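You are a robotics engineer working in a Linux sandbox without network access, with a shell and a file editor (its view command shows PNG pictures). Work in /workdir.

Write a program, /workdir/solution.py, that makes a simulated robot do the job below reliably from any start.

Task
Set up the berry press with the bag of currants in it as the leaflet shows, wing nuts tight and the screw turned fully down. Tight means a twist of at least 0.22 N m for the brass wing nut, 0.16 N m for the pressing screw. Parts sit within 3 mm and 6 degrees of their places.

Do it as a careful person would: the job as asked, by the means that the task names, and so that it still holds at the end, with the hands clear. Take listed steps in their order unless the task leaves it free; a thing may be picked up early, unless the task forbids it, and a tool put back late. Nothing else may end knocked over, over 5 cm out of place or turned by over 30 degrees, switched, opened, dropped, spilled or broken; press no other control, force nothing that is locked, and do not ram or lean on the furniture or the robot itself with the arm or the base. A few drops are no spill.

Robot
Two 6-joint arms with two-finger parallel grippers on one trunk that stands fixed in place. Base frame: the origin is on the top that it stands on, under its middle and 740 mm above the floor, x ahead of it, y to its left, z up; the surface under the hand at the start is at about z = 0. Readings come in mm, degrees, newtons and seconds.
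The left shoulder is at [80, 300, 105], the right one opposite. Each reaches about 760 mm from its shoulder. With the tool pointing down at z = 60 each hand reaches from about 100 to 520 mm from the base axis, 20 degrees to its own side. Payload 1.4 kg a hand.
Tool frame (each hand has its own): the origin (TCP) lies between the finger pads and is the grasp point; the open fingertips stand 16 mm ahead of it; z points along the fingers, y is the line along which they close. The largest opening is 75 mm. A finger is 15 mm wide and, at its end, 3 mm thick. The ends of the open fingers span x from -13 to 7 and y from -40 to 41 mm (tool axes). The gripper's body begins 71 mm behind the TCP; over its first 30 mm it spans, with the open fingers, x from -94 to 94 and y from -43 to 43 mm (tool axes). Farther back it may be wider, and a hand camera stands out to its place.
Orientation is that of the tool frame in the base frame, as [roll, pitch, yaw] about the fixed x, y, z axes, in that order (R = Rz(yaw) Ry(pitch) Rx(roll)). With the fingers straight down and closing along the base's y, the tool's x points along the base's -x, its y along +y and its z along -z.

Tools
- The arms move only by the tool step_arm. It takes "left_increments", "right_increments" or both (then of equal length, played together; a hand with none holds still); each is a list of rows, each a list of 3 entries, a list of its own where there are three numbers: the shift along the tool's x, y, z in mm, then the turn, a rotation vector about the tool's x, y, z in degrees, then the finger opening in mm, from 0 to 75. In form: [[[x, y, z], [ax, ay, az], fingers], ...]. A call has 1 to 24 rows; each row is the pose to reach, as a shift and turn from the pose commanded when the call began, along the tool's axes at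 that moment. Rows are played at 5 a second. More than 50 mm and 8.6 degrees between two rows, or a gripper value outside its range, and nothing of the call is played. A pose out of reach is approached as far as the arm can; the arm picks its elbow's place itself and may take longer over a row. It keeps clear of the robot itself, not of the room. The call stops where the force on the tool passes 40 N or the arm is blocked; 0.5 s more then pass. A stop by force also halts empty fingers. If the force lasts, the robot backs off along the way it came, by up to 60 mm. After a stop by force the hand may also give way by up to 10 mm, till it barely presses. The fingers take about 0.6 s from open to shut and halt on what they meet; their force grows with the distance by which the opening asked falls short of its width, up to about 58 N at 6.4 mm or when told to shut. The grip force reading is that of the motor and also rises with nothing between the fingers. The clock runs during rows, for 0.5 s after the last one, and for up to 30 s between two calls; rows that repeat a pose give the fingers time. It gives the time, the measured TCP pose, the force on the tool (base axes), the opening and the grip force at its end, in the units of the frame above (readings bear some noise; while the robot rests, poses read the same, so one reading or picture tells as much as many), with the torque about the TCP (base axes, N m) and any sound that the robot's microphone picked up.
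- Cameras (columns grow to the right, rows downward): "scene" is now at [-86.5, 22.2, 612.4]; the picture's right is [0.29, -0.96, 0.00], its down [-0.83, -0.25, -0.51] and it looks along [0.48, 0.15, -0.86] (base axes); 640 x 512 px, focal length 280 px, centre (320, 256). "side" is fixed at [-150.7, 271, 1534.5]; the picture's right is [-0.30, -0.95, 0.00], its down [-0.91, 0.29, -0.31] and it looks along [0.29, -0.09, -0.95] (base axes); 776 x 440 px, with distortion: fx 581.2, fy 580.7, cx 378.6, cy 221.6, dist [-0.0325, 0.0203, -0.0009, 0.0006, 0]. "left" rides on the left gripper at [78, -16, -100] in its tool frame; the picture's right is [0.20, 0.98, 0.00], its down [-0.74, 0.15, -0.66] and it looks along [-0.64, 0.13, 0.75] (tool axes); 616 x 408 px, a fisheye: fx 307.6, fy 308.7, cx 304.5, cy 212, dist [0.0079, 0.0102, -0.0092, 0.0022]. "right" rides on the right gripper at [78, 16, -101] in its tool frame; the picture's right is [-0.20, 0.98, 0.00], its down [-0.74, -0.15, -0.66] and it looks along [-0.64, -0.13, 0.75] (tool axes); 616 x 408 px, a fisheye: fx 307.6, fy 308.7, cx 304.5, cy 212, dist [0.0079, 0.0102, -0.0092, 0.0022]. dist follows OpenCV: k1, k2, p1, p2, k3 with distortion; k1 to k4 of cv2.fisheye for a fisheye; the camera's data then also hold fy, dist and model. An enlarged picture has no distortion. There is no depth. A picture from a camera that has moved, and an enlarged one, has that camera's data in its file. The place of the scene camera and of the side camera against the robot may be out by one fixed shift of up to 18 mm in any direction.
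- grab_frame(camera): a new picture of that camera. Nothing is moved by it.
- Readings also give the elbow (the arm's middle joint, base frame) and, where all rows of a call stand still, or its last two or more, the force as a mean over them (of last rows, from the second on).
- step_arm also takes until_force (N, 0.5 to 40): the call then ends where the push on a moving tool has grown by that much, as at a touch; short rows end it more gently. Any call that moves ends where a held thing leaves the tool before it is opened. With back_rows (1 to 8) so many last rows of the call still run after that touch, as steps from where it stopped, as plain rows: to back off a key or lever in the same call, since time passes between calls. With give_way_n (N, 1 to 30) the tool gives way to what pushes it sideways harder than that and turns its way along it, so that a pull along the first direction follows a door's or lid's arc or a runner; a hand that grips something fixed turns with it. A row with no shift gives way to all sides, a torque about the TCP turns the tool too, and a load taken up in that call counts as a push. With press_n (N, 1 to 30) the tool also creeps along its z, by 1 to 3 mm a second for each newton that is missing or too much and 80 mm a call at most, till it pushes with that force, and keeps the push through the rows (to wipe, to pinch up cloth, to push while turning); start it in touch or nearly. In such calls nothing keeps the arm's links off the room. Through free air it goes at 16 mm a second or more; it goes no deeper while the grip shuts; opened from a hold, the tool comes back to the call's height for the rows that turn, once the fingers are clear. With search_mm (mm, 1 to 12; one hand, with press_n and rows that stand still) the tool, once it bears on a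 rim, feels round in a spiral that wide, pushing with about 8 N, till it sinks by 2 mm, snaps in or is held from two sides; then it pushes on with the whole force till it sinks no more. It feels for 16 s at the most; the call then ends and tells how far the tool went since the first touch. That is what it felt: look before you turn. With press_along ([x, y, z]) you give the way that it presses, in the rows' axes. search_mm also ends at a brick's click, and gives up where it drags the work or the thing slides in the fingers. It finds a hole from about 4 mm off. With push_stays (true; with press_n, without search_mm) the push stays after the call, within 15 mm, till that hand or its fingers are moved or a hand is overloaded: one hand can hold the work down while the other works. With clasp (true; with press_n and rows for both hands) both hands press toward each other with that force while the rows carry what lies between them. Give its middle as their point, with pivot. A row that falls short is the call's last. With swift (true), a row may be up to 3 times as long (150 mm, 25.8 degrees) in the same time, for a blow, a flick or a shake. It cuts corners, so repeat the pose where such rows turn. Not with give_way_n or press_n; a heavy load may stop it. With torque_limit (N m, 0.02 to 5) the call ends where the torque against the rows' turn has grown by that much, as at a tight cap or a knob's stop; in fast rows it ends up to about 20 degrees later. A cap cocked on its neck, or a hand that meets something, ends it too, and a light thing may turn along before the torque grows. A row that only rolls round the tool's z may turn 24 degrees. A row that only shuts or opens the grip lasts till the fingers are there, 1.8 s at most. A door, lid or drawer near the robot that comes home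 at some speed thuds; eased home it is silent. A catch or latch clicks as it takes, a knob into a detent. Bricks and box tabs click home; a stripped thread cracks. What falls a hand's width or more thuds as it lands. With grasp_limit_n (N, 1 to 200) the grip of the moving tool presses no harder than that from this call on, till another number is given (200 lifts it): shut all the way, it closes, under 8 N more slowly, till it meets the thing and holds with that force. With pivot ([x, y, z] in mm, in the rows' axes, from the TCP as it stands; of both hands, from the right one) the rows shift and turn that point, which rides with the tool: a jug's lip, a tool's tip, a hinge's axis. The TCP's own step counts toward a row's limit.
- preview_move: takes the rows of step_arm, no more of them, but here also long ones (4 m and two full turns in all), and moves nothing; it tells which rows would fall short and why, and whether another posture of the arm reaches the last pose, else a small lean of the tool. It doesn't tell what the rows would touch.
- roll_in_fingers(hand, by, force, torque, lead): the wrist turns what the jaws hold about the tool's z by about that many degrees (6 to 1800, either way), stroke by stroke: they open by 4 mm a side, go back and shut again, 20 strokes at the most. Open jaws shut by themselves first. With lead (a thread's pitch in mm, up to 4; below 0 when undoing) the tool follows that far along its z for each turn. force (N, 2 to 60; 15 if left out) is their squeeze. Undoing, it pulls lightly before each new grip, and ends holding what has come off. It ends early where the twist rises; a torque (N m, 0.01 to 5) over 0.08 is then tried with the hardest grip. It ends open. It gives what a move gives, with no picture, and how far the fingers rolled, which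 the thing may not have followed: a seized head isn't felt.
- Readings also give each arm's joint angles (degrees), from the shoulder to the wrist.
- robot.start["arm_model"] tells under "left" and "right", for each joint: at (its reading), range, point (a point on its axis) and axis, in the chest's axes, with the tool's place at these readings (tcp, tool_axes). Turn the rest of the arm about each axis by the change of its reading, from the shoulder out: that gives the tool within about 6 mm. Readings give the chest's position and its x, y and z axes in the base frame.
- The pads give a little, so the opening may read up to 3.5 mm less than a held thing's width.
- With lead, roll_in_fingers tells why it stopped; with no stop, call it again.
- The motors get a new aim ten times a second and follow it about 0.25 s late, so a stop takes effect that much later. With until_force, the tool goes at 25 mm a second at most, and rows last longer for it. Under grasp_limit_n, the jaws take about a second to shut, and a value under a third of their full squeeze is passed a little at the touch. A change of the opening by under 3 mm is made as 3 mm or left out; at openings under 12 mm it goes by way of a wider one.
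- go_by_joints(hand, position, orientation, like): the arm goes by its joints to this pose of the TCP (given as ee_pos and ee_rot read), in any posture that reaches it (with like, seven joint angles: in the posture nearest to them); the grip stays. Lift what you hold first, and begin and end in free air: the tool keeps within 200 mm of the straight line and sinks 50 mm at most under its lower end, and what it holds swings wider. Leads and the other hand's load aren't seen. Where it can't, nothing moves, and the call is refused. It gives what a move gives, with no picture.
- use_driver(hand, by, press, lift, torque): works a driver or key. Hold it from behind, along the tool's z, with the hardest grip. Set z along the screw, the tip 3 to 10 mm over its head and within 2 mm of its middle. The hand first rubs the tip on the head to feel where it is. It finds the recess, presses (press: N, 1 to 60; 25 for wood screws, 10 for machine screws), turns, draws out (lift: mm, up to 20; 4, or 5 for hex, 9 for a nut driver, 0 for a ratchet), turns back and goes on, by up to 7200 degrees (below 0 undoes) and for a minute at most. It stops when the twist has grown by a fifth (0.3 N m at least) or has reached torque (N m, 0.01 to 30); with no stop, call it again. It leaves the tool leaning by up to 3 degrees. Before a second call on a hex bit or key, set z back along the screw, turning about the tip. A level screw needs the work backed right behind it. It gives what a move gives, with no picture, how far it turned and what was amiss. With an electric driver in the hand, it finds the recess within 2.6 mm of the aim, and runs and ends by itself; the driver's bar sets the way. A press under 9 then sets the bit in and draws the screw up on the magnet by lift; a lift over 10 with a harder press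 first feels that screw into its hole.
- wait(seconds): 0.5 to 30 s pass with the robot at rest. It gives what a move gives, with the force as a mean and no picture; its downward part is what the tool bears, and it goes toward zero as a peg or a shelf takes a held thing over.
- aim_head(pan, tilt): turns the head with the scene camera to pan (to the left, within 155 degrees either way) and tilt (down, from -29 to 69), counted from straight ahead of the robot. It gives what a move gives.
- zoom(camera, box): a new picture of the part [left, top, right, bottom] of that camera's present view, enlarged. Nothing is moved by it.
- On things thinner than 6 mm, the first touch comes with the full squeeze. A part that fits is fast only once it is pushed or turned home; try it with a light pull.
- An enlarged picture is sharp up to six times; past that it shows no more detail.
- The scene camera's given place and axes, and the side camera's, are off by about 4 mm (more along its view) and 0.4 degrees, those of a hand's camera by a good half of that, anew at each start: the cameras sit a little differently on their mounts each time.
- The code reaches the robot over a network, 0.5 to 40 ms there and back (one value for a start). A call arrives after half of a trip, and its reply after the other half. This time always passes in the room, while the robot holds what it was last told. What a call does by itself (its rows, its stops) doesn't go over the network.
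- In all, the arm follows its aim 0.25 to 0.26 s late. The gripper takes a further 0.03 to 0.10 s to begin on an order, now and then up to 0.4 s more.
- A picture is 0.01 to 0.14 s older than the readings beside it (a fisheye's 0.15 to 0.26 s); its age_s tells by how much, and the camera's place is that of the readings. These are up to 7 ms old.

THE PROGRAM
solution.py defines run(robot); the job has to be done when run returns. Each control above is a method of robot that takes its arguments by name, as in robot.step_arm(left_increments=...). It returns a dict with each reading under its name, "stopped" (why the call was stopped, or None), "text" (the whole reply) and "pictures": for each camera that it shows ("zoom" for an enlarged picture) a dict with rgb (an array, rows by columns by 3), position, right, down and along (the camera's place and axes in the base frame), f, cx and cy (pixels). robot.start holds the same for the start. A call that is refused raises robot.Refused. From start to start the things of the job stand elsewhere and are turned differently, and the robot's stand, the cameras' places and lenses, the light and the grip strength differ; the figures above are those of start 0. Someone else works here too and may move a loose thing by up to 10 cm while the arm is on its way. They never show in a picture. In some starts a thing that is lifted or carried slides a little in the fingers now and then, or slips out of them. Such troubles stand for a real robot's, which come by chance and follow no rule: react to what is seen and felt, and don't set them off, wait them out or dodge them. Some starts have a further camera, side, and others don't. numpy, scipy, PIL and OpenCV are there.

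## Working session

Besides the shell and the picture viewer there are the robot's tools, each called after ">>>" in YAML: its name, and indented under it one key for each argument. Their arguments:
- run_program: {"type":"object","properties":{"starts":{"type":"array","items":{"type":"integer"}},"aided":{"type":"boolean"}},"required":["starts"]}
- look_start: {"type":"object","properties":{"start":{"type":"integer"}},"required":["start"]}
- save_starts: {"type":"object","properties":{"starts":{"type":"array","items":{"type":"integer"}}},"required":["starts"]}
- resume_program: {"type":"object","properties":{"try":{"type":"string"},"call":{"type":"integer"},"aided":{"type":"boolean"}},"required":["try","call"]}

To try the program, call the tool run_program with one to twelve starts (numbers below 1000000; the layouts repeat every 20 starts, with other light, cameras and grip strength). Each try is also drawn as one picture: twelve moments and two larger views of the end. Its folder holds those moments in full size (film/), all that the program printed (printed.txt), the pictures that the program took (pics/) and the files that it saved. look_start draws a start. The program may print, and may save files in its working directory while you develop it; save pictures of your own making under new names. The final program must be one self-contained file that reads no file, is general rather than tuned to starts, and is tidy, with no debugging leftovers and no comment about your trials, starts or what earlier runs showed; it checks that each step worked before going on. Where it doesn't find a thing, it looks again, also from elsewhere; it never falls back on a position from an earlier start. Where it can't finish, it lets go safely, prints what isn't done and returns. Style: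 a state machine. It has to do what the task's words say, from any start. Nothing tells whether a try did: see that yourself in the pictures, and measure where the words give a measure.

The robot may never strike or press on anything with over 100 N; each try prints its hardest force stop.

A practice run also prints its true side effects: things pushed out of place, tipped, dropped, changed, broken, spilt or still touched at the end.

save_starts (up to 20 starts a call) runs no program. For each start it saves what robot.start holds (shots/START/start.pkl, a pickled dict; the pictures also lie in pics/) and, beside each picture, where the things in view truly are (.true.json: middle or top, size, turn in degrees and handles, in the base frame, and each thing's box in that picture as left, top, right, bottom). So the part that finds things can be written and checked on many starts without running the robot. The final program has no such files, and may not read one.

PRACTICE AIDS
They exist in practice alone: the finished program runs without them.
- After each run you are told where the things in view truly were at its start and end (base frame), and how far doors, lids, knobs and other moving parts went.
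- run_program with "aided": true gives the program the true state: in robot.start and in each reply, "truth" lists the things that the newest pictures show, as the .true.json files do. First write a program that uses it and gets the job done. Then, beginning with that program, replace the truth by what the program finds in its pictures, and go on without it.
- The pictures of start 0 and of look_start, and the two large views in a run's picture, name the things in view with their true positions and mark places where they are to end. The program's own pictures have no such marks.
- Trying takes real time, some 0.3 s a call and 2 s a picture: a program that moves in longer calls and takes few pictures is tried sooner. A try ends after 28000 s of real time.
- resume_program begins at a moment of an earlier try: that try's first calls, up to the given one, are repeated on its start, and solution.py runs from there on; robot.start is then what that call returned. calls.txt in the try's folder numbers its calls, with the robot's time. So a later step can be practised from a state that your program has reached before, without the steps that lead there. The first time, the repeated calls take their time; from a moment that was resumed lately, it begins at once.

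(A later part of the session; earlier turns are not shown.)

>>> run_program:
  starts: [56,57,58,59,61,62]

```text
start 56: the program ran to its end; ended at 926 s after 632 calls; force stops 0; side effects: none; picture: runs/039_start56/film.png
truly, at the start (base frame, mm): wooden drain grid middle [496.0, 114.0, 8.0], turned -16.0 degrees; stave basket half middle [170.0, 106.0, 45.0], turned -127.0 degrees; stave basket half middle [319.0, 269.0, 45.0], turned -61.0 degrees; brass-headed pin middle [270.0, -369.0, 47.0], turned -108.0 degrees; brass-headed pin middle [252.0, -422.0, 47.0], turned -108.0 degrees; tied bag of currants middle [514.0, -37.0, 37.0], turned 104.0 degrees; green pressing disc middle [185.0, -113.0, 14.0], turned 16.0 degrees; green yoke middle [495.0, -471.0, 9.0], turned -24.0 degrees; brass wing nut middle [520.0, -267.0, 11.0], turned 73.0 degrees; brass wing nut middle [165.0, -361.0, 11.0], turned -90.0 degrees; pressing screw middle [270.0, -255.0, 10.0], turned 174.0 degrees; pin holder middle [297.0, -408.0, 20.0], turned -108.0 degrees; must basin middle [690.0, 430.0, 43.0], turned -90.0 degrees; berry press leaflet middle [704.0, -39.0, 133.0], turned -92.0 degrees
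truly, at the end (base frame, mm): wooden drain grid middle [351.0, -51.0, 38.0], turned -89.0 degrees; stave basket half middle [351.0, -23.0, 81.0], turned -90.0 degrees; stave basket half middle [351.0, -76.0, 81.0], turned 90.0 degrees; brass-headed pin middle [279.0, -50.0, 94.0], turned -39.0 degrees; brass-headed pin middle [423.0, -50.0, 94.0], turned 80.0 degrees; tied bag of currants middle [351.0, -50.0, 83.0], turned 102.0 degrees; green pressing disc middle [351.0, -49.0, 112.0], turned -17.0 degrees; green yoke middle [350.0, -50.0, 153.0], turned 90.0 degrees; brass wing nut middle [350.0, 50.0, 180.0], turned 44.0 degrees; brass wing nut middle [350.0, -150.0, 180.0], turned -61.0 degrees; pressing screw middle [350.0, -50.0, 200.0], turned 75.0 degrees
grid: the left arm was stopped: stopped in row 5 (left hand): the held thing left the tool; the commanded pose is now the measured one
left half: the left arm was stopped: forced: held thing left
right half: the left arm was stopped: forced: held thing left
front pin: the right arm was stopped: forced: held thing left
back pin: the right arm was stopped: forced: held thing left
bag: the bag has slipped out of the fingers
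disc: the right arm was stopped: forced: held thing left
left nut: the right arm was stopped: forced: held thing left
right nut: the left arm was stopped: forced: held thing left
screw: the screw has slipped out of the fingers
Not done: left nut, right nut, screw
done 11 {'grid': 1, 'left half': 1, 'right half': 1, 'front pin': 1, 'back pin': 1, 'bag': 1, 'disc': 1, 'left nut': 1, 'right nut': 1, 'screw': 1} {'bag': 1} sim 926 wall 1316 calls 632 rss 515

start 57: the program ran to its end; ended at 900 s after 641 calls; force stops 1, the hardest at 49 N; side effects: none; picture: runs/039_start57/film.png
truly, at the start (base frame, mm): wooden drain grid middle [453.0, 608.0, 8.0], turned -165.0 degrees; stave basket half middle [257.0, 413.0, 45.0], turned -101.0 degrees; stave basket half middle [177.0, 573.0, 45.0], turned 31.0 degrees; brass-headed pin middle [281.0, -122.0, 47.0], turned -88.0 degrees; brass-headed pin middle [283.0, -178.0, 47.0], turned -88.0 degrees; tied bag of currants middle [513.0, 381.0, 37.0], turned -86.0 degrees; green pressing disc middle [144.0, 83.0, 14.0], turned 2.0 degrees; green yoke middle [478.0, 45.0, 9.0], turned -121.0 degrees; brass wing nut middle [324.0, -18.0, 11.0], turned 102.0 degrees; brass wing nut middle [335.0, -314.0, 11.0], turned -104.0 degrees; pressing screw middle [418.0, -190.0, 10.0], turned 106.0 degrees; pin holder middle [320.0, -149.0, 20.0], turned -88.0 degrees
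truly, at the end (base frame, mm): wooden drain grid middle [350.0, 201.0, 38.0], turned 90.0 degrees; stave basket half middle [350.0, 175.0, 81.0], turned 91.0 degrees; stave basket half middle [349.0, 227.0, 81.0], turned -89.0 degrees; brass-headed pin middle [422.0, 201.0, 94.0], turned 92.0 degrees; brass-headed pin middle [278.0, 200.0, 94.0], turned -46.0 degrees; tied bag of currants middle [352.0, 200.0, 83.0], turned -87.0 degrees; green pressing disc middle [350.0, 202.0, 112.0], turned 46.0 degrees; green yoke middle [351.0, 200.0, 153.0], turned -90.0 degrees; brass wing nut middle [350.0, 300.0, 180.0], turned -179.0 degrees; brass wing nut middle [350.0, 100.0, 180.0], turned 151.0 degrees; pressing screw middle [351.0, 200.0, 200.0], turned 122.0 degrees
front pin: the left arm was stopped: forced: held thing left
back pin: the left arm was stopped: stopped in row 3 (left hand): the force on the tool passed its limit at 49 N (the readings are from after the stop); the commanded pose is now the measured one
bag: the left arm was stopped: forced: held thing left
yoke: the left arm was stopped: forced: held thing left
left nut: the left arm was stopped: forced: held thing left
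right nut: the fingers shut to 4 mm, not on the nut
right nut: the fingers shut to 0 mm, not on the nut
right nut: the right arm was stopped: forced: held thing left
Not done: left half, left nut, right nut, screw
done 11 {'front pin': 1, 'back pin': 1, 'bag': 1, 'yoke': 1, 'left nut': 1, 'right nut': 3} {'left half': 1, 'right half': 1} sim 900 wall 1256 calls 641 rss 483

start 58: the program ran to its end; ended at 2103 s after 1084 calls; force stops 0; side effects: none; picture: runs/039_start58/film.png
truly, at the start (base frame, mm): wooden drain grid middle [437.0, 581.0, 8.0], turned -64.0 degrees; stave basket half middle [261.0, 304.0, 45.0], turned 157.0 degrees; stave basket half middle [244.0, 563.0, 45.0], turned -158.0 degrees; brass-headed pin middle [270.0, -199.0, 47.0], turned -74.0 degrees; brass-headed pin middle [286.0, -253.0, 47.0], turned -74.0 degrees; tied bag of currants middle [453.0, 422.0, 37.0], turned -72.0 degrees; green pressing disc middle [134.0, 120.0, 14.0], turned 145.0 degrees; green yoke middle [526.0, -183.0, 9.0], turned 17.0 degrees; brass wing nut middle [89.0, -49.0, 11.0], turned -72.0 degrees; brass wing nut middle [474.0, 275.0, 11.0], turned -149.0 degrees; pressing screw middle [498.0, -47.0, 10.0], turned 104.0 degrees; pin holder middle [315.0, -216.0, 20.0], turned -74.0 degrees; berry press leaflet middle [706.0, 221.0, 133.0], turned -87.0 degrees
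truly, at the end (base frame, mm): wooden drain grid middle [350.0, 151.0, 38.0], turned -92.0 degrees; stave basket half middle [351.0, 124.0, 81.0], turned 90.0 degrees; stave basket half middle [350.0, 176.0, 81.0], turned -90.0 degrees; brass-headed pin middle [270.0, -199.0, 47.0], turned -74.0 degrees; brass-headed pin middle [286.0, -253.0, 47.0], turned -74.0 degrees; tied bag of currants middle [453.0, 422.0, 37.0], turned -72.0 degrees; green pressing disc middle [134.0, 120.0, 14.0], turned 145.0 degrees; green yoke middle [526.0, -183.0, 9.0], turned 17.0 degrees; brass wing nut middle [89.0, -49.0, 11.0], turned -72.0 degrees; brass wing nut middle [474.0, 275.0, 11.0], turned -149.0 degrees; pressing screw middle [498.0, -47.0, 10.0], turned 104.0 degrees
left half: the left arm was stopped: forced: held thing left
front pin: the pin is not to be seen
front pin: the pin is not to be seen
front pin: the pin is not to be seen
front pin: the pin is not to be seen
front pin: the pin is not to be seen
front pin: the pin is not to be seen
front pin: the pin is not to be seen
front pin: the pin is not to be seen
front pin: the pin is not to be seen
front pin: the pin is not to be seen
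Not done: front pin, back pin, bag, disc, yoke, left nut, right nut, screw
done 3 {'left half': 1, 'front pin': 10} {} sim 2103 wall 2228 calls 1084 rss 494

start 59: the program ran to its end; ended at 1153 s after 739 calls; force stops 0; side effects: none; picture: runs/039_start59/film.png
truly, at the start (base frame, mm): wooden drain grid middle [351.0, 345.0, 8.0], turned 18.0 degrees; stave basket half middle [325.0, 136.0, 45.0], turned 58.0 degrees; stave basket half middle [148.0, 74.0, 45.0], turned 178.0 degrees; brass-headed pin middle [309.0, -334.0, 47.0], turned -103.0 degrees; brass-headed pin middle [296.0, -389.0, 47.0], turned -103.0 degrees; tied bag of currants middle [501.0, 163.0, 37.0], turned -133.0 degrees; green pressing disc middle [151.0, -83.0, 14.0], turned 81.0 degrees; green yoke middle [441.0, -364.0, 9.0], turned -87.0 degrees; brass wing nut middle [555.0, -18.0, 11.0], turned 43.0 degrees; brass wing nut middle [223.0, -253.0, 11.0], turned -149.0 degrees; pressing screw middle [511.0, -159.0, 10.0], turned -36.0 degrees; pin holder middle [340.0, -370.0, 20.0], turned -103.0 degrees; must basin middle [690.0, 430.0, 43.0], turned -90.0 degrees; berry press leaflet middle [704.0, -66.0, 133.0], turned -90.0 degrees
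truly, at the end (base frame, mm): wooden drain grid middle [350.0, -49.0, 38.0], turned -89.0 degrees; stave basket half middle [350.0, -73.0, 81.0], turned 93.0 degrees; stave basket half middle [348.0, -21.0, 81.0], turned -87.0 degrees; brass-headed pin middle [277.0, -51.0, 94.0], turned -48.0 degrees; brass-headed pin middle [421.0, -44.0, 94.0], turned 45.0 degrees; tied bag of currants middle [350.0, -47.0, 83.0], turned -162.0 degrees; green pressing disc middle [350.0, -48.0, 112.0], turned 53.0 degrees; green yoke middle [350.0, -51.0, 153.0], turned 90.0 degrees; brass wing nut middle [350.0, 50.0, 180.0], turned 60.0 degrees; brass wing nut middle [350.0, -150.0, 180.0], turned 0.0 degrees; pressing screw middle [350.0, -51.0, 200.0], turned 74.0 degrees
front pin: the right arm was stopped: forced: held thing left
disc: the right arm was stopped: stopped in row 4 (right hand): the held thing left the tool; the commanded pose is now the measured one
yoke: the right arm was stopped: forced: held thing left
yoke: the yoke is not to be seen
left nut: the left arm was stopped: forced: held thing left
right nut: the fingers shut to 22 mm, not on the nut
screw: the right arm was stopped: forced: held thing left
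Not done: left half, right half, back pin, left nut, right nut, screw
done 11 {'front pin': 1, 'disc': 1, 'yoke': 2, 'left nut': 1, 'right nut': 1, 'screw': 1} {'back pin': 2, 'front pin': 2} sim 1153 wall 1555 calls 739 rss 500

start 61: the program ran to its end; ended at 1379 s after 790 calls; force stops 0; side effects: none; picture: runs/039_start61/film.png
truly, at the start (base frame, mm): wooden drain grid middle [420.0, 304.0, 8.0], turned 31.0 degrees; stave basket half middle [144.0, 147.0, 45.0], turned 106.0 degrees; stave basket half middle [402.0, 134.0, 45.0], turned -75.0 degrees; brass-headed pin middle [223.0, -505.0, 47.0], turned -54.0 degrees; brass-headed pin middle [256.0, -550.0, 47.0], turned -54.0 degrees; tied bag of currants middle [443.0, -2.0, 37.0], turned 99.0 degrees; green pressing disc middle [216.0, -331.0, 14.0], turned -101.0 degrees; green yoke middle [412.0, -374.0, 9.0], turned -76.0 degrees; brass wing nut middle [184.0, -67.0, 11.0], turned -86.0 degrees; brass wing nut middle [144.0, -160.0, 11.0], turned -130.0 degrees; pressing screw middle [208.0, -235.0, 11.0], turned 177.0 degrees; berry press leaflet middle [627.0, -193.0, 133.0], turned -92.0 degrees; pin holder middle [270.0, -505.0, 20.0], turned -54.0 degrees; must basin middle [640.0, 380.0, 43.0], turned -90.0 degrees
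truly, at the end (base frame, mm): wooden drain grid middle [300.0, -100.0, 38.0], turned -89.0 degrees; stave basket half middle [300.0, -127.0, 81.0], turned 89.0 degrees; stave basket half middle [301.0, -75.0, 81.0], turned -90.0 degrees; brass-headed pin middle [228.0, -101.0, 94.0], turned 46.0 degrees; brass-headed pin middle [372.0, -101.0, 94.0], turned 65.0 degrees; tied bag of currants middle [301.0, -99.0, 83.0], turned 90.0 degrees; green pressing disc middle [301.0, -100.0, 112.0], turned -23.0 degrees; green yoke middle [300.0, -100.0, 153.0], turned 90.0 degrees; brass wing nut middle [300.0, 0.0, 180.0], turned -60.0 degrees; brass wing nut middle [48.0, -55.0, 10.0], turned 172.0 degrees; pressing screw middle [208.0, -235.0, 11.0], turned 177.0 degrees
back pin: the right arm was stopped: forced: held thing left
disc: the right arm was stopped: forced: held thing left
yoke: the right arm was stopped: forced: held thing left
left nut: the left arm was stopped: forced: held thing left
right nut: the right hand does not get to the nut
right nut: a move was refused: row 1 steps farther than a row can; nothing moved
right nut: a move was refused: row 1 steps farther than a row can; nothing moved
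right nut: the right hand does not get to the nut
right nut: a move was refused: row 1 steps farther than a row can; nothing moved
right nut: a move was refused: row 1 steps farther than a row can; nothing moved
right nut: the right hand does not get to the nut
Not done: left nut, right nut, screw
done 9 {'back pin': 1, 'disc': 1, 'yoke': 1, 'left nut': 1, 'right nut': 7} {'left half': 1, 'right half': 1} sim 1379 wall 1721 calls 786 rss 510

start 62: the program ran to its end; ended at 840 s after 476 calls; force stops 0; side effects: none; picture: runs/039_start62/film.png
truly, at the start (base frame, mm): wooden drain grid middle [334.0, 645.0, 8.0], turned 158.0 degrees; stave basket half middle [243.0, 478.0, 45.0], turned 40.0 degrees; stave basket half middle [166.0, 630.0, 45.0], turned 80.0 degrees; brass-headed pin middle [240.0, -79.0, 47.0], turned -97.0 degrees; brass-headed pin middle [233.0, -134.0, 47.0], turned -97.0 degrees; tied bag of currants middle [518.0, 316.0, 37.0], turned -81.0 degrees; green pressing disc middle [288.0, 42.0, 14.0], turned -19.0 degrees; green yoke middle [418.0, -200.0, 9.0], turned -99.0 degrees; brass wing nut middle [558.0, 195.0, 11.0], turned 147.0 degrees; brass wing nut middle [554.0, -49.0, 11.0], turned -153.0 degrees; pressing screw middle [238.0, -254.0, 10.0], turned 8.0 degrees; pin holder middle [275.0, -111.0, 20.0], turned -97.0 degrees; berry press leaflet middle [716.0, 249.0, 133.0], turned -90.0 degrees
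truly, at the end (base frame, mm): wooden drain grid middle [350.0, 251.0, 38.0], turned 90.0 degrees; stave basket half middle [350.0, 275.0, 81.0], turned -90.0 degrees; stave basket half middle [417.0, 551.0, 45.0], turned -119.0 degrees; brass-headed pin middle [240.0, -79.0, 47.0], turned -97.0 degrees; brass-headed pin middle [233.0, -134.0, 47.0], turned -97.0 degrees; tied bag of currants middle [518.0, 316.0, 37.0], turned -81.0 degrees; green pressing disc middle [288.0, 42.0, 14.0], turned -19.0 degrees; green yoke middle [418.0, -200.0, 9.0], turned -99.0 degrees; brass wing nut middle [558.0, 195.0, 11.0], turned 147.0 degrees; brass wing nut middle [554.0, -49.0, 11.0], turned -153.0 degrees; pressing screw middle [238.0, -254.0, 10.0], turned 8.0 degrees
right half: the left arm was stopped: forced: held thing left
Not done: right half, front pin, back pin, bag, disc, yoke, left nut, right nut, screw
done 2 {'right half': 1} {} sim 840 wall 1180 calls 476 rss 480
```

```bash
cd /workdir/dev; W=190 ./lg 039_start58 0 140 '  > ' | head -120
```

```text
[4 12] == survey | grid None wall 9
[5 12] see s foot left OK q0.80 v0.71 inn -9.4 -13.3 3.2 -0.3 0.6 0.5 | at 60.0 300.0 0.0
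[8 14] see s foot right OK q0.91 v0.51 inn 1.3 -4.8 -2.0 -0.5 -0.8 -0.2 | at 60.0 -300.0 0.0
[14 18] identify leaflet q0.93 681.1 218.5 132.5
[14 18] identify basin NO
[30 26] identify press q0.68 336.6 147.6 88.6
[31 26] see s holder OK q0.87 v1.00 inn -2.3 2.6 -0.1 0.4 -0.2 0.2 | at 314.2 -213.7 0.0
[31 26] see s pin 1 OK q0.75 v0.74 inn -0.1 0.1 -0.6 0.1 0.4 0.2 | at 285.1 -250.4 6.0
[31 26] tint pin 1 0.20
[31 26] see s pin 1 OK q0.80 v0.72 inn 0.0 0.3 -1.5 -0.6 1.0 -0.4 | at 284.5 -250.1 5.2
[31 26] tint pin 1 0.22
[31 26] see s pin 1 OK q0.76 v0.75 inn -0.4 -0.7 0.5 -0.2 0.4 0.0 | at 269.7 -196.6 6.0
[31 26] tint pin 1 0.04
[31 26] see s pin 1 OK q0.76 v0.75 inn -0.6 -1.0 -5.9 -0.1 0.4 -0.1 | at 268.5 -196.2 8.0
[31 26] tint pin 1 0.07
[31 26] see s screw NO q0.16 v0.84 inn 0.2 -1.8 -0.3 0.8 0.7 29.7 | at 342.0 -205.8 6.0
[31 26] identify holder q0.16 314.1 -213.6 20.1
[31 26] identify half 1 q0.43 242.4 562.0 45.0
[31 26] identify half 2 q0.40 260.1 301.2 45.0
[31 26] identify bag q0.70 450.6 417.7 36.5
[31 26] identify disc q0.90 135.4 119.7 14.0
[31 26] identify yoke q0.86 524.1 -185.0 9.0
[31 26] identify grid q0.47 434.5 577.9 8.0
[31 26] identify screw q0.65 495.1 -46.0 10.0
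[31 26] identify nut 1 q0.77 471.6 271.6 11.0
[31 26] identify nut 2 NO
[31 26] identify pin 1 NO
[31 26] identify pin 2 NO
[34 41] see s press OK q0.76 v1.00 inn -1.5 0.7 -2.0 0.1 0.0 0.1 | at 347.9 148.3 0.0
[34 41] == calibrate | grid None wall 67
[36 47] see l press OK q0.65 v0.77 inn -4.8 8.1 -10.2 1.7 3.0 1.2 | at 347.9 148.3 0.0
[38 50] see l press OK q0.64 v0.92 inn 5.7 2.8 -1.5 0.0 -0.1 0.3 | at 347.9 148.3 0.0
[40 52] see l press OK q0.66 v0.92 inn 1.3 -2.1 1.6 -0.1 0.1 0.1 | at 348.0 148.3 0.0
[42 57] see l press OK q0.60 v0.80 inn -1.9 -0.8 -0.0 0.0 0.0 -0.5 | at 348.0 148.3 0.0
[44 59] see l press OK q0.64 v0.84 inn 2.0 1.6 -0.2 0.0 0.2 -0.5 | at 348.0 148.3 0.0
[49 74] see r press OK q0.62 v0.96 inn 4.1 5.8 -8.0 -1.0 -3.4 2.5 | at 348.0 148.3 0.0
[51 79] see r press OK q0.70 v0.79 inn 0.3 -7.5 -1.1 -1.2 -0.7 0.0 | at 348.0 148.4 0.0
[53 80] see r press OK q0.70 v0.81 inn -0.1 -0.6 -1.9 -0.1 0.2 0.1 | at 348.0 148.4 0.0
[55 86] see r press OK q0.66 v0.94 inn 0.6 1.4 0.1 0.3 0.2 -0.1 | at 348.0 148.3 0.0
[57 88] see r press OK q0.65 v0.95 inn -1.2 0.6 -0.9 0.0 0.1 0.3 | at 348.0 148.4 0.0
[57 88] == sweep | grid None wall 116
[59 90] see r holder OK q0.82 v0.41 inn 0.9 -6.2 -2.1 0.2 -0.0 0.2 | at 311.6 -215.6 0.0
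[59 90] see r holder OK q0.82 v0.41 inn 0.0 0.1 -0.4 0.5 0.0 0.1 | at 311.5 -215.7 0.0
[59 90] see r pin 1 NO | at 282.6 -253.0 6.0
[59 90] see r pin 1 NO q0.20 v0.38 inn -2.5 -0.5 2.1 -3.4 -9.7 23.6 | at 282.6 -253.0 41.0
[59 90] see r pin 1 NO | at 267.3 -199.2 6.0
[59 90] see r pin 1 NO | at 267.3 -199.2 6.0
[59 90] see r yoke OK q0.77 v1.03 inn 1.7 1.5 0.8 0.1 0.5 0.1 | at 523.5 -183.7 0.0
[59 90] see r screw OK q0.63 v0.60 inn -3.0 -1.9 3.0 0.3 3.4 1.6 | at 455.4 -60.3 6.7
[59 90] identify nut 2 NO
[59 90] identify pin 1 NO
[59 90] identify pin 2 NO
[61 93] identify nut 2 NO
[61 93] identify pin 1 NO
[61 93] identify pin 2 NO
[63 96] identify nut 2 NO
[63 96] identify pin 1 NO
[63 96] identify pin 2 NO
[65 98] identify nut 2 NO
[65 98] identify pin 1 NO
[65 98] identify pin 2 NO
[67 102] see r holder OK q0.81 v0.47 inn -0.0 -3.2 -1.6 -0.3 -0.0 0.3 | at 310.6 -215.9 -0.0
[67 102] see r holder OK q0.83 v0.46 inn 0.5 -1.9 1.1 0.0 0.1 -0.0 | at 310.3 -215.9 0.0
[67 102] see r pin 1 OK q0.86 v0.61 inn -0.1 -0.6 0.1 1.8 0.5 0.4 | at 281.5 -253.3 5.9
[67 102] tint pin 1 0.02
[67 102] see r pin 1 OK q0.94 v0.68 inn -0.1 -0.3 -0.4 -0.7 -0.6 -0.4 | at 281.1 -253.7 5.8
[67 102] tint pin 1 0.02
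[67 102] see r pin 1 NO | at 265.7 -199.7 6.0
[67 102] see r pin 1 NO | at 265.7 -199.7 6.0
[67 102] identify nut 2 NO
[67 102] identify pin 1 NO
[67 102] identify pin 2 NO
[71 115] see l half 2 NO | at 235.9 312.2 0.0
[71 115] tint half 2 nan
[71 115] see l bag OK q0.62 v1.01 inn 0.6 -2.1 -1.2 -0.6 0.4 -2.1 | at 452.0 417.3 0.0
[71 115] see l screw OK q0.78 v0.25 inn 6.8 -3.2 -4.1 -0.3 1.9 0.2 | at 452.5 -57.7 6.7
[71 115] see l nut 1 OK q0.71 v0.96 inn 0.3 -3.6 0.5 -0.0 -0.3 -1.0 | at 474.5 269.4 0.0
[71 115] identify nut 2 NO
[71 115] identify pin 1 NO
[71 115] identify pin 2 NO
[73 118] see l bag OK q0.55 v0.96 inn 3.6 -0.5 0.5 0.4 0.0 4.7 | at 454.6 416.1 0.0
[73 118] see l grid OK q0.72 v0.95 inn 4.3 -4.6 -2.9 -0.6 0.1 0.4 | at 438.9 576.6 0.0
[73 118] see l nut 1 OK q0.67 v1.00 inn 0.2 -1.0 1.1 -1.0 0.9 0.7 | at 475.8 269.3 0.0
[73 118] identify nut 2 NO
[73 118] identify pin 1 NO
[73 118] identify pin 2 NO
[75 120] see l half 1 OK q0.69 v0.66 inn 2.1 -5.3 1.4 -0.3 -0.2 -0.1 | at 220.4 549.5 0.0
[75 120] see l grid OK q0.72 v1.00 inn 1.5 -0.3 -2.7 0.1 -0.2 -0.4 | at 438.2 577.2 0.0
[75 120] identify nut 2 NO
[75 120] identify pin 1 NO
[75 120] identify pin 2 NO
[77 122] see l half 1 OK q0.65 v0.77 inn 1.6 -1.9 -1.8 -0.4 0.5 0.1 | at 223.2 550.0 0.0
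[77 122] identify nut 2 NO
[77 122] identify pin 1 NO
[77 122] identify pin 2 NO
[77 122] == plan | grid None wall 156
[77 122] == approach | grid grid left lean 8 w27.7 cost 4.6 final True wall 156
[79 127] see l grid OK q0.67 v0.88 inn 0.7 0.2 0.0 0.5 -0.3 -0.4 | at 438.9 578.0 0.0
[79 127] == grasp | grid grid wall 162
[81 129] see l grid OK q0.68 v0.80 inn -0.3 0.1 -0.3 0.1 0.1 0.2 | at 439.1 577.9 0.0
[83 131] see l grid OK q0.62 v0.75 inn -0.3 1.0 0.1 0.1 0.3 -0.1 | at 439.2 577.5 0.0
[85 132] see l grid OK q0.65 v0.76 inn -0.2 0.2 -0.1 0.2 0.1 -0.1 | at 439.3 577.4 0.0
[88 135] see l grid OK q0.61 v0.73 inn 1.1 0.5 1.2 0.4 0.1 -0.3 | at 438.8 575.5 23.7
[88 135] == carry | grid grid wall 173
[90 140] see l press OK q0.67 v0.45 inn 1.8 -0.4 0.1 0.1 -0.0 0.3 | at 348.3 148.6 0.0
[90 140] see l grid OK q0.67 v0.73 inn 0.3 -0.3 0.3 -0.5 -0.2 0.3 | press 0.5 0.4 68.5 -0.8 -0.6 179.6
[90 140] == fit | grid grid wall 182
[92 143] see l press OK q0.62 v0.48 inn -0.3 -0.4 0.0 0.0 -0.1 0.2 | at 348.3 148.6 0.0
[92 143] see l grid OK q0.67 v0.73 inn -0.1 0.4 0.5 0.2 0.1 -0.1 | press 0.1 -0.0 40.9 0.1 0.2 179.9
[94 144] see l press OK q0.62 v0.49 inn 0.0 -0.1 0.0 -0.1 -0.1 -0.0 | at 348.3 148.6 0.0
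[94 144] see l grid OK q0.67 v0.67 inn 0.1 -0.7 0.2 -0.1 0.2 -0.0 | press -0.3 0.5 30.1 -0.0 0.0 180.0
[94 144] == release | grid grid wall 190
[96 147] == check | grid grid wall 193
[97 147] see l press OK q0.67 v0.50 inn 0.8 -0.2 1.1 -0.1 -0.3 0.1 | at 348.3 148.6 0.0
[97 147] see l grid OK q0.68 v0.79 inn -0.4 -0.4 0.3 0.2 -0.1 0.2 | press -0.3 0.5 30.1 -0.1 -0.3 -179.7
[97 147] == plan | left half grid wall 194
[97 147] == approach | left half half 2 left lean 16 w6.4 cost 5.1 final False wall 204
[99 160] see l half 2 OK q0.68 v0.95 inn -0.9 1.3 0.1 0.1 0.1 -0.4 | at 235.7 313.7 0.0
[99 160] == grasp | left half half 2 wall 215
[101 162] see l half 2 OK q0.66 v0.91 inn 0.8 -0.9 -0.1 0.0 -0.1 -0.0 | at 235.9 313.0 0.0
```

```bash
cd /workdir/dev; cat src/g_eyes.py
```

```text
# ---------------------------------------------------------------------------------- seeing

GOOD_MATCH, FAIR_MATCH, SURE_MATCH, CONVINCING = 0.42, 0.5, 0.55, 0.68
LIKELY, LEAST_TINT = 0.3, 0.25
HEAD_PLAY = 3
LEANING = np.array([3, 3, 3, 6, 6, 6])
LEDGES = (0, 10, 40, 105, 127)
TILES = tuple((x, y) for y in range(600, -601, -300) for x in (190, 490))
SWEEP = ((450, 180), (480, 450), (330, 680), (100, 600), (250, 420), (150, 150))


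def model_noise(shape, pose):
    """The covariance of a body's twist that the flaws of its model leave, most along the line of sight."""
    sight = shape.centre - inv(pose)[:3, 3]
    noise = np.diag([0.2 ** 2] * 3 + [np.degrees(0.15 / shape.radius) ** 2] * 3)
    noise[:3, :3] += np.outer(sight, sight) * (0.15 / shape.radius) ** 2
    lever = np.eye(6)
    lever[:3, 3:] = np.radians(np.cross(np.eye(3), shape.centre))
    return lever @ noise @ lever.T


def on_top(spread, turned):
    """The sigmas of a thing that can slide on what it stands on."""
    return np.array([spread, spread, 0, 0, 0, turned])


@dataclass
class Guess:
    """Where a picture suggests that a thing lies: flat on the table, or leaning on something."""
    score: float
    pose: np.ndarray
    picture: Picture
    leaning: bool = False
    quality: float = 0


def best_of(guesses, count, possible, least=LIKELY):
    """So many of the guesses with the highest scores, among those whose poses are possible."""
    ranked = sorted((guess for guess in guesses if guess.score > least), key=lambda guess: -guess.score)
    return list(itertools.islice((guess for guess in ranked if possible(guess.pose)), count))


class Eyes:
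    """Finds and measures things in pictures, and tells the belief."""

    def __init__(self, rig):
        self.rig, self.belief = rig, rig.belief
        self.doubtful = set()

    def cover(self, picture, but=()):
        """A test for points, in the camera's axes, that the robot or a thing hides."""
        eye = inv(self.belief.eye(picture))
        bodies = [(kind_of(name).shape, eye @ self.belief.pose(name)) for name in self.belief.places if name not in but]
        bodies += [(gripper_shape(round(self.rig.gap[hand])), eye @ self.belief.pose(hand)) for hand in SIDE]
        bodies.append((MAST, eye))
        centres, radii = [], []
        for hand in SIDE:
            points, sizes = balls_at(hand, 0, self.belief.frames(hand))
            thick = sizes > (40 if hand == picture.camera else 14.5)
            centres.append(apply(eye, points[thick]))
            radii.append(sizes[thick])
        return lambda points: hidden(points, bodies) | behind_balls(points, np.vstack(centres), np.concatenate(radii))

    def match(self, picture, name):
        """The best fit of a thing near where it is expected, with what the filter needs to use it."""
        pose, slopes = self.belief.linearise(
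            lambda state: inv(self.belief.eye(picture, state)) @ self.belief.pose(name, state))
        shape = kind_of(name).shape
        noise = model_noise(shape, pose)
        covariance = slopes @ self.belief.covariance @ slopes.T + noise
        found = Fit(picture, shape, pose, covariance, self.cover(picture, [name])).best()
        if found and not kind_of(name).period:
            found.information[5] = found.information[:, 5] = 0
        return found, pose, slopes, noise

    def tint(self, picture, name, pose=None):
        """How much a thing shows of the weakest of its colours; NaN if too little of it is in view."""
        kind = kind_of(name)
        pose = inv(self.belief.eye(picture)) @ self.belief.pose(name) if pose is None else pose
        surface = kind.shape.cloud(kind.shape.radius / 16)
        points, colours = apply(pose, surface), kind.colours(surface)
        pixels = picture.project(points)
        seen = picture.shows(pixels) & ~self.cover(picture, [name])(points) & ~hidden(points, [(kind.shape, pose)])
        columns, rows = pixels[seen].round().astype(int).T
        shares = [picture.colours[colour, rows, columns][colours[seen] == colour] for colour in np.unique(colours)]
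        return min((share.mean() for share in shares if len(share) >= 12), default=np.nan) if kind.colour else 1

    def credit(self, picture, name, found):
        """How well a fit bears a thing out: by its edges, by how much of it is in view, and by its colours."""
        if found and self.tint(picture, name, found.pose) > LEAST_TINT:
            return found.quality / kind_of(name).clarity - 0.6 * max(0.6 - found.in_view, 0)
        return 0

    def absorb(self, found, pose, slopes, noise):
        noise = noise + np.linalg.inv(found.information + 1e-4 * np.eye(6))
        self.belief.observe(slopes, untwist(inv(pose) @ found.pose), noise)

    def measure(self, picture, name, doubt=None, least=GOOD_MATCH):
        """Refine a thing's place from a picture. With doubt, it may have moved that much. Says if it was seen."""
        before = self.belief.covariance.copy()
        if doubt is not None:
            self.belief.loosen(name, doubt)
        match = self.match(picture, name)
        if match[0] is None or match[0].quality < least * kind_of(name).clarity:
            self.belief.covariance = before
            return False
        self.absorb(*match)
        return True

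    def follow(self, picture, name, doubt, most):
        """Measure a thing that has moved little, as a rule, but may have moved more."""
        clarity = kind_of(name).clarity
        before, matches = self.belief.covariance.copy(), []
        for sigmas, handicap in ((np.zeros(6) if doubt is None else doubt, 0), (most, 0.06)):
            self.belief.loosen(name, sigmas)
            match = self.match(picture, name)
            quality = match[0].quality - handicap if match[0] else 0
            matches.append((quality, sigmas, match))
            self.belief.covariance = before.copy()
            if quality > 0.62 * clarity:
                break
        quality, sigmas, match = max(matches, key=lambda entry: entry[0])
        if quality < GOOD_MATCH * clarity:
            return False
        self.belief.loosen(name, sigmas)
        self.absorb(*match)
        return True

    def mistaken(self, picture, name, fallen=False):
        """Turn a thing to that one of its likenesses which the picture bears out best. Says if it was wrong."""
        kind, place, before = kind_of(name), self.belief.places[name], self.belief.covariance.copy()
        remainder, turns = place.remainder, list(turn(Z, kind.likenesses))
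        if fallen and kind is KINDS["half"]:
            turns.append(shift(z=HALF_HEIGHT) @ turn(X, 180))
        self.belief.loosen(name, on_top(1.5, 6))

        def quality(other):
            place.remainder = remainder @ other
            found = self.match(picture, name)[0]
            return found.quality - 0.02 * (other is not HERE) if found else 0

        best = max([HERE, *turns], key=quality) if turns else HERE
        place.remainder = remainder @ best
        if best is HERE:
            self.belief.covariance = before
        else:
            self.measure(picture, name)
        return best is not HERE

    def glance(self, name, doubt=None, least=GOOD_MATCH):
        """Measure a thing in a close-up of the scene camera."""
        picture = self.rig.close_up(self.belief.middle(name), kind_of(name).shape.radius + 25)
        return self.measure(picture, name, doubt, least)

    def top_view(self, picture, centre, reach, margin=180, but=()):
        return TopView(picture, self.belief.eye(picture), self.cover(picture, but), centre, reach, margin)

    def suppose(self, name, guess):
        """Put a thing where it is guessed to be, and fit it to the picture."""
        self.belief.put(name, "table", guess.pose, LEANING if guess.leaning else on_top(5, 5))
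        sight = self.belief.middle(name) - self.belief.eye(guess.picture)[:3, 3]
        self.belief.loosen_along(name, 12 * guess.leaning * sight / norm(sight))
        return self.match(guess.picture, name)

    def sift(self, name, guesses):
        """Those guesses that their pictures bear out."""
        for guess in guesses:
            guess.quality = self.credit(guess.picture, name, self.suppose(name, guess)[0]) - 0.04 * guess.leaning
            del self.belief.places[name]
        return [guess for guess in guesses if guess.quality >= SURE_MATCH]

    def adopt(self, name, guesses):
        """Place a thing by the best of the guesses. Says if there is any."""
        if not guesses:
            return False
        guess = max(guesses, key=lambda guess: guess.score + guess.quality)
        match, picture = self.suppose(name, guess), guess.picture
        self.belief.loosen(name, on_top(40, 20))
        self.absorb(*match)
        self.mistaken(picture, name)
        self.belief.loosen(name, on_top(HEAD_PLAY, 1) * (picture.camera == "scene"))
        if guess.quality < CONVINCING and name in PARTS:
            self.doubtful.add(name)
        if name == "holder":
            self.look_into_holder(picture if picture.camera != "scene" else
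                                  self.rig.close_up(self.belief.middle(name) + (0, 0, 20), 100))
        return True

    def identify(self, name, views):
        """Find a missing thing that lies in its usual way on the table."""
        kind, others = kind_of(name), Surroundings(self.belief, name)
        guesses = [Guess(score, pose, view.picture) for view in views
                   for score, pose in view.search(kind, kind.lying(kind.rests[0]))]
        if self.adopt(name, self.sift(name, best_of(guesses, 5, others.admit))):
            for view in views:
                body = (kind.shape, inv(self.belief.eye(view.picture)) @ self.belief.pose(name))
                view.hide(lambda points: hidden(points, [body]))

    def discover(self, name, picture, point):
        """Look round a point for a missing thing, however it lies and whatever it lies on. Says if it was found."""
        kind, others = kind_of(name), Surroundings(self.belief, name)
        unlike = [other for other in self.belief.places if other == "press" or not kind.looks_like(kind_of(other))]
        view = self.top_view(picture, point, 180, but=unlike if kind.colour else ())

        def stable(pose):
            return others.support(pose, 14)

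        guesses = best_of([Guess(score, pose, picture, level > 0) for rest, level in itertools.product(kind.rests, LEDGES)
                           for score, pose in view.search(kind, kind.lying(rest, level))], 20, stable, 0.6 * LIKELY)
        likely = best_of(guesses, 6, stable)
        good = self.sift(name, likely + [replace(guess, leaning=True) for guess in likely if not guess.leaning])
        if name != "holder" and all(guess.quality < CONVINCING for guess in good):
            spots = []
            for guess in guesses:
                spot = apply(guess.pose, [kind.shape.centre])[0]
                if len(spots) < 2 and all(norm(view.seen_at(spot, 0) - view.seen_at(other, 0)) > 40 for other, _ in spots):
                    spots.append((spot, apply(guess.pose, kind.shape.corners)[:, 2].min()))
            leaning = [Guess(*view.search_cell(kind, kind.lying(attitude, level), spot, 24)[0], picture, True)
                       for spot, level in spots for attitude in kind.attitudes]
            good += self.sift(name, best_of(leaning, 8, stable))
        return self.adopt(name, good)

    def identify_missing(self, views):
        for name in THINGS:
            if name in self.belief.missing and ("holder" in self.belief.places or not name.startswith("pin")):
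                self.identify(name, views)

    def take_stock(self, picture, point):
        """Measure the loose things round a point, forget those that have plainly gone, and look into the holder."""
        for name in THINGS[1:]:
            place = self.belief.places.get(name)
            if place and place.parent == "table" and norm(self.belief.middle(name) - point) < 250:
                if not self.measure(picture, name, on_top(2, 2), SURE_MATCH) and self.tint(picture, name) < LEAST_TINT / 2:
                    self.belief.forget(name)
                elif name == "holder":
                    self.look_into_holder(picture)

    def choose(self, picture, name, parent, poses, sigmas, least=SURE_MATCH):
        """Place a thing at that one of the poses on its parent which the picture bears out best. Says if any is."""
        def quality(pose):
            self.belief.put(name, parent, pose, sigmas)
            found = self.match(picture, name)[0]
            return found.quality if found else 0

        self.belief.put(name, parent, max(poses, key=quality) if len(poses) > 1 else poses[0], sigmas)
        if not self.measure(picture, name, least=least) or self.tint(picture, name) < LEAST_TINT:
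            del self.belief.places[name]
        return name in self.belief.places

    def look_into_holder(self, picture):
        """Find the pins in their holes, all the way down or not, and the screw if it stands in its own."""
        if not self.measure(picture, "holder", on_top(1, 1)):
            return
        pins = [name for name in self.belief.missing if name.startswith("pin")]
        taken = [self.belief.relative(name, "holder") for name in self.belief.places if name.startswith("pin")]
        for hole in PIN_HOLES:
            if pins and all(norm(pose[:2, 3] - hole[:2, 3]) > 10 for pose in taken):
                jammed = hole @ shift(z=np.arange(0, 36, 7))
                if (self.choose(picture, pins[0], "holder", [hole], (0.6, 0.6, 0.3, 1.5, 1.5, 0))
                        or self.choose(picture, pins[0], "holder", jammed, (1.2, 1.2, 2.5, 3, 3, 0), GOOD_MATCH)):
                    pins.pop(0)
        if "screw" in self.belief.missing:
            self.choose(picture, "screw", "holder", SCREW_HOLE @ turn(Z, np.arange(0, 180, 30)), (0.7, 0.7, 0.3, 1.5, 1.5, 12), 0.65)

    def survey(self):
        """Set the scene camera right by the arms' feet, then find the things on the table."""
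        for hand in SIDE:
            self.belief.put("foot " + hand, "table", shift(*shoulder(hand)[:2, 3]), np.zeros(6))
            self.glance("foot " + hand)
        views = [self.top_view(self.rig.close_up((700, y, 60), 420), (800, y), 300, 500) for y in (-300, 300)]
        for name in ("leaflet", "basin"):
            if name not in self.belief.places:
                self.identify(name, views)
        self.identify_missing([self.top_view(self.rig.close_up((*tile, 20), 230), tile, 150) for tile in TILES])
```

```bash
cd /workdir/dev; ls ../runs/039_start58/ov | head -40; cat cr.py; cat src/b_shapes.py
```

```text
0005_footleft_ok.jpg
0008_footright_ok.jpg
0031_holder_ok.jpg
0031_pin1_ok.jpg
0031_screw_no.jpg
0059_holder_ok.jpg
0059_pin1_no.jpg
0059_screw_ok.jpg
0059_yoke_ok.jpg
0067_holder_ok.jpg
0067_pin1_no.jpg
0067_pin1_ok.jpg
0071_bag_ok.jpg
0071_half2_no.jpg
0071_nut1_ok.jpg
0071_screw_ok.jpg
0073_bag_ok.jpg
0073_grid_ok.jpg
0073_nut1_ok.jpg
0075_grid_ok.jpg
0075_half1_ok.jpg
0077_half1_ok.jpg
0079_grid_ok.jpg
0081_grid_ok.jpg
0083_grid_ok.jpg
0085_grid_ok.jpg
0088_grid_ok.jpg
0090_grid_ok.jpg
0092_grid_ok.jpg
0094_grid_ok.jpg
0097_grid_ok.jpg
0099_half2_ok.jpg
0101_half2_ok.jpg
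0103_half2_ok.jpg
0105_half2_ok.jpg
0107_half2_ok.jpg
0110_half2_ok.jpg
0115_bag_ok.jpg
0115_disc_ok.jpg
0115_half2_disc.jpg
import sys,glob,cv2
from sheet import sheet
fs=[];cols=3;w=460
for a in sys.argv[1:]:
    if a.startswith('c='): cols=int(a[2:]); continue
    if a.startswith('w='): w=int(a[2:]); continue
    run,n,*k=a.split(':')
    fs+=sorted(glob.glob(f'/workdir/runs/{run.replace("/","_start")}/ov/{int(n):04d}_{"".join(k)}*.jpg'))[:1]
sheet([cv2.imread(f)[:,:,::-1] for f in fs],'/workdir/m.png',min(cols,len(fs)),w,[f.split('/')[-3][-2:]+' '+f.split('/')[-1] for f in fs],asp=408/616)

# ---------------------------------------------------------------------------------- shapes


def lathe(profile, pose=HERE, sides=24, arc=None):
    """A solid turned about z from a profile of (radius, z) corners, listed anticlockwise."""
    profile = np.array(profile, float)
    count = len(profile)
    angles = np.radians(np.linspace(*arc, sides + 1) if arc else np.arange(sides) * 360 / sides)
    radii = np.maximum(profile[:, 0] * 2 / (1 + np.cos((angles[1] - angles[0]) / 2)), 1e-4)
    corners = np.stack([np.outer(np.cos(angles), radii), np.outer(np.sin(angles), radii),
                        np.tile(profile[:, 1], (len(angles), 1))], -1).reshape(-1, 3)
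    faces = []
    for i, j in itertools.product(range(sides), range(count)):
        a, b, k = i * count, (i + 1) % len(angles) * count, (j + 1) % count
        faces += [(a + j, b + j, b + k), (a + j, b + k, a + k)]
    if arc:
        last = sides * count
        for j in range(1, count - 1):
            faces += [(0, j, j + 1), (last, last + j + 1, last + j)]
    return apply(pose, corners), np.array(faces)


def tube(inner, outer, bottom, top, pose=HERE, sides=24, arc=None):
    return lathe([(inner, bottom), (outer, bottom), (outer, top), (inner, top)], pose, sides, arc)


def hull(corners, pose=HERE):
    corners = np.array(corners, float)
    shell = ConvexHull(corners)
    faces = shell.simplices.copy()
    a, b, c = corners[faces].swapaxes(0, 1)
    inward = (np.cross(b - a, c - a) * shell.equations[:, :3]).sum(1) < 0
    faces[inward] = faces[inward, ::-1]
    return apply(pose, corners), faces


def box(xs, ys, zs, pose=HERE):
    return hull(list(itertools.product(xs, ys, zs)), pose)


def ball(radius, pose):
    return lathe([(radius * np.sin(a), -radius * np.cos(a)) for a in np.linspace(0, np.pi, 10)], pose, 18)


class Shape:
    """A triangle mesh of solids, with the edges that can show in a picture."""

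    def __init__(self, solids):
        starts = np.cumsum([0] + [len(corners) for corners, _ in solids])
        self.corners = np.vstack([corners for corners, _ in solids])
        faces = np.vstack([faces + start for (_, faces), start in zip(solids, starts)])
        a, b, c = self.corners[faces].swapaxes(0, 1)
        normals = np.cross(b - a, c - a)
        real = norm(normals) > 5e-3
        self.faces, self.areas = faces[real], norm(normals[real]) / 2
        self.normals = normals[real] / (2 * self.areas[:, None])
        self.centre = (self.corners.min(0) + self.corners.max(0)) / 2
        self.radius = norm(self.corners - self.centre).max()

    @cached_property
    def edges(self):
        """Rows of two corners, the two faces that meet there, and whether they meet sharply."""
        meeting = {}
        for index, face in enumerate(self.faces.tolist()):
            for pair in itertools.combinations(sorted(face), 2):
                meeting.setdefault(pair, []).append(index)
        edges = np.array([(*pair, *faces) for pair, faces in meeting.items() if len(faces) == 2])
        cosine = (self.normals[edges[:, 2]] * self.normals[edges[:, 3]]).sum(1)
        return np.c_[edges, cosine < 0.85][cosine < 0.9995]

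    @cache
    def cloud(self, spacing):
        """Points spread over the surface."""
        random = np.random.default_rng(0)
        count = int(6 * self.areas.sum() / spacing ** 2) + 50
        faces = self.faces[random.choice(len(self.faces), count, p=self.areas / self.areas.sum())]
        points = (self.corners[faces] * random.dirichlet((1, 1, 1), count)[..., None]).sum(1)
        return points[np.unique(np.round(points / spacing), axis=0, return_index=True)[1]]


POST_SPACING, POST_TOP, POST_SHOULDER = 100, 176.2, 143.9
TRAY_FLOOR, RECESS_FLOOR = 35.2, 29.6
LUG_SPACING, TOP_LUG, STAVE = 71.7, 79.2, 22.26
GRID_HEIGHT, HALF_HEIGHT, PIN_SHAFT, YOKE_EYE, YOKE_HUB = 16, 90, 62.6, 14, 18
HOLDER_TOP, HOLDER_FLOOR = 40, 6
PIN_HOLES, SCREW_HOLE = shift([28, -28], -38, HOLDER_FLOOR), shift(0, 29, HOLDER_FLOOR)
BAR_HEIGHT = 77.1


def press_solids():
    solids = [box((-58.5, 58.5), (-121.2, 121.2), (1, 9.7)),
              lathe([(0, 27.6), (55, 27.6), (55, 32.5), (84.9, 32.5), (84.9, TRAY_FLOOR), (52.8, TRAY_FLOOR),
                     (52.8, RECESS_FLOOR), (0, RECESS_FLOOR)], sides=56),
              tube(82.9, 86.8, 32.3, 50.4, sides=52, arc=(-170.1, 170.1)),
              box((-115, -80), (-16.6, 16.6), (32.6, 35.1))]
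    for side in (1, -1):
        solids += [box((-115, -82.9), (14.2 * side, 16.6 * side), (35.1, 47.3)),
                   lathe([(0, 9.7), (12.8, 9.7), (12.8, 41.3), (8.8, 41.3), (8.8, POST_SHOULDER), (5.8, POST_SHOULDER),
                          (5.8, POST_TOP), (0, POST_TOP)], shift(0, side * POST_SPACING))]
        solids += [tube(0, 3.3, 9.6, 10.6, shift(x, side * 108), 12) for x in (46, -46)]
    return solids


def grid_solids():
    slats = [box((x - 5.3, x + 5.3), (-length, length), (0.2, GRID_HEIGHT - 0.2))
             for x, length in ((0, 45), (29, 33.4), (-29, 33.4))]
    return [tube(42.7, 51.4, 0, GRID_HEIGHT, sides=48)] + slats


def half_solids():
    solids = [box((53, 59.4), (-9.6, 9.6), (0, HALF_HEIGHT), turn(Z, STAVE * (k - 3.5))) for k in range(8)]
    for band in (24, 60.1):
        solids.append(tube(60, 61.7, band, band + 19.1, sides=24, arc=(-88.8, 88.8)))
        for side, lug in ((-1, band - 0.2), (1, band + 10)):
            solids += [tube(5.2, 7.9, lug, lug + 9.1, shift(0, side * LUG_SPACING), 16),
                       box((5.9, 8.8), (side * 60, side * 69.7), (lug + 0.1, lug + 9))]
    return solids


def yoke_solids():
    solids = [tube(8.5, 16.9, 0, YOKE_HUB, sides=32)]
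    for end in turn(Z, [0, 180]):
        solids += [tube(6.4, 13.9, 0, YOKE_EYE, end @ shift(0, POST_SPACING), 32),
                   box((-8.4, 8.4), (12.9, 90), (0.1, 13.5), end)]
    return solids


def nut_solids():
    wing = [(x, y, z) for x, z in ((9, 0.5), (20.9, 11.9), (20.5, 19.5), (15.3, 22), (9, 11.5)) for y in (-2.2, 2.2)]
    return [tube(6.1, 10.5, 0, 12)] + [hull(wing, end) for end in turn(Z, [0, 180])]


def screw_solids():
    return [lathe([(0, 0), (5.3, 0), (6.7, 1.4), (6.7, 68.1), (11.9, 68.1), (11.9, 86), (0, 86)]),
            tube(0, 5.9, -52.4, 52.4, shift(z=BAR_HEIGHT) @ turn(Y, 90)),
            ball(8.2, shift(52.4, 0, BAR_HEIGHT)), ball(8.2, shift(-52.4, 0, BAR_HEIGHT))]


def holder_solids():
    holes = [tube(0, radius, -0.2, 0.1, shift(*hole[:2, 3], HOLDER_TOP))
             for radius, hole in ((8.5, SCREW_HOLE), (4.35, PIN_HOLES[0]), (4.35, PIN_HOLES[1]))]
    return [box((-41.7, 41.7), (-54.7, 54.7), (0, HOLDER_TOP))] + holes


def foot_solids():
    outline = [(sx * x, sy * y, z) for x, y in ((35.2, 93.5), (29, 99.7))
               for sx in (1, -1) for sy in (1, -1) for z in (-0.1, 0)]
    return [hull(outline)] + [tube(0, 2.8, -0.05, 0.05, shift(x, y), 12) for x in (20, -20) for y in (50, 90, -50, -90)]


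@cache
def gripper_shape(gap):
    """The fingers and the gripper's body, a little larger than they are."""
    finger = [(12, -1, 18), (-9, -1, 18), (11, 5, 18), (-9, 5, 18), (11, 22, -42), (-55, 24, -42), (-64, -1, -45),
              (11, -1, -68), (11, 31, -68), (-70, 31, -68), (-70, -1, -68)]
    return Shape([hull((np.array(finger) + (0, gap / 2, 0)) * (1, side, 1)) for side in (1, -1)]
                 + [box((-90, 16), (-65, 65), (-100, -64))])


COLOURS = ("green", "purple", "brass", "dark", "steel", "pale")


@dataclass(frozen=True, eq=False)
class Kind:
    """A sort of thing: its shape, its colour and the turn that leaves it the same (0: any).

    Its rests are the turns in which it can lie or be let go on the table, from the usual one to the most upset.
    Its likenesses are the turns about its axis in which it can be mistaken for itself.
    Above the height of its head it is of brass. Tilted by more than the most tilt, it is the same as tilted less.
    """
    shape: Shape
    colour: str
    period: int
    rests: tuple = (HERE,)
    squeeze: float = 60
    clarity: float = 1
    likenesses: tuple = ()
    head: float = np.inf
    most_tilt: float = 180

    def colours(self, points):
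        return np.where(points[..., 2] > self.head, COLOURS.index("brass"), COLOURS.index(self.colour or "dark"))

    def looks_like(self, other):
        return np.isin(self.colours(self.shape.corners), other.colours(other.shape.corners)).any()

    def lying(self, rotation, level=0):
        """The pose in which it lies on a level, turned so, with its middle over the origin."""
        x, y, _ = apply(rotation, [self.shape.centre])[0]
        return shift(-x, -y, level + self.shape.corners[:, 2].min() - apply(rotation, self.shape.corners)[:, 2].min()) @ rotation

    @cached_property
    def attitudes(self):
        """Turns that bring each side of it up, for when it leans on something."""
        step = np.clip(1100 / self.shape.radius, 12, 22)
        return [turn(X, tilt) @ turn(Z, spin) for tilt in np.linspace(0, self.most_tilt, int(self.most_tilt / step) + 1) for spin in
                np.linspace(0, self.period, int(self.period * np.sin(np.radians(tilt)) / step) + 1, endpoint=False)]


NUT_ROLLS = (0, -20, 20)
KINDS = {
    "press": Kind(Shape(press_solids()), "green", 360, likenesses=(180,)),
    "grid": Kind(Shape(grid_solids()), None, 180, likenesses=(30, 60, 90, 120, 150), most_tilt=90),
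    "half": Kind(Shape(half_solids()), "dark", 360, (HERE, turn(Y, 90), turn(Y, -90), turn(X, 180)),
                 likenesses=tuple(STAVE * k for k in (-3, -2, -1, 1, 2, 3))),
    "pin": Kind(Shape([lathe([(0, 0), (3.5, 0), (3.5, PIN_SHAFT), (7.4, PIN_SHAFT), (7.4, 80.5), (6, 82), (0, 82)])]),
                "steel", 0, (turn(X, 86.4),), head=PIN_SHAFT),
    "bag": Kind(Shape([lathe([(0, 0), (44.9, 0), (46, 10), (46, 47.8), (7.2, 55.8), (9.2, 73), (0, 73)], sides=48)]),
                "purple", 0, (HERE, turn(X, 90)), squeeze=20, clarity=0.8),
    "disc": Kind(Shape([lathe([(0, 0), (51.4, 0), (51.4, 6.1), (18.1, 6.1), (18.1, 28), (0, 28)], sides=48)]),
                 "green", 0),
    "yoke": Kind(Shape(yoke_solids()), "green", 180),
    "nut": Kind(Shape(nut_solids()), "brass", 180, (HERE, turn(X, 32), *turn(X, 90) @ turn(Z, NUT_ROLLS), *turn(X, [130, 180]))),
    "screw": Kind(Shape(screw_solids()), "steel", 180, (turn(X, 85.6),), clarity=0.85),
    "holder": Kind(Shape(holder_solids()), None, 360, likenesses=(180,)),
    "foot": Kind(Shape(foot_solids()), "steel", 180),
    "leaflet": Kind(Shape([hull([(x, y, z) for x, z in ((0, 0), (3, 0), (140, 265), (143, 264)) for y in (-210, 210)])]),
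                    "pale", 360),
    "basin": Kind(Shape([lathe([(0, 0), (58, 0), (80, 20), (95, 50), (105, 86), (0, 86)], sides=40)]), "pale", 0),
}
MAST = Shape([tube(0, 50, 0, 15), hull([(x - z * 0.29, y, z) for x in (-28, 28) for y in (-28, 28) for z in (0, 480)])])
TRUNK = Shape([tube(0, 45, 60, 350)])
PARTS = ("half 1", "half 2", "bag", "disc", "yoke", "grid", "screw", "nut 1", "nut 2", "pin 1", "pin 2")
THINGS = ("press", "holder", *PARTS)


def kind_of(name):
    """Things are named by their kind, and with a number where there are two."""
    return KINDS[name.split()[0]]
```

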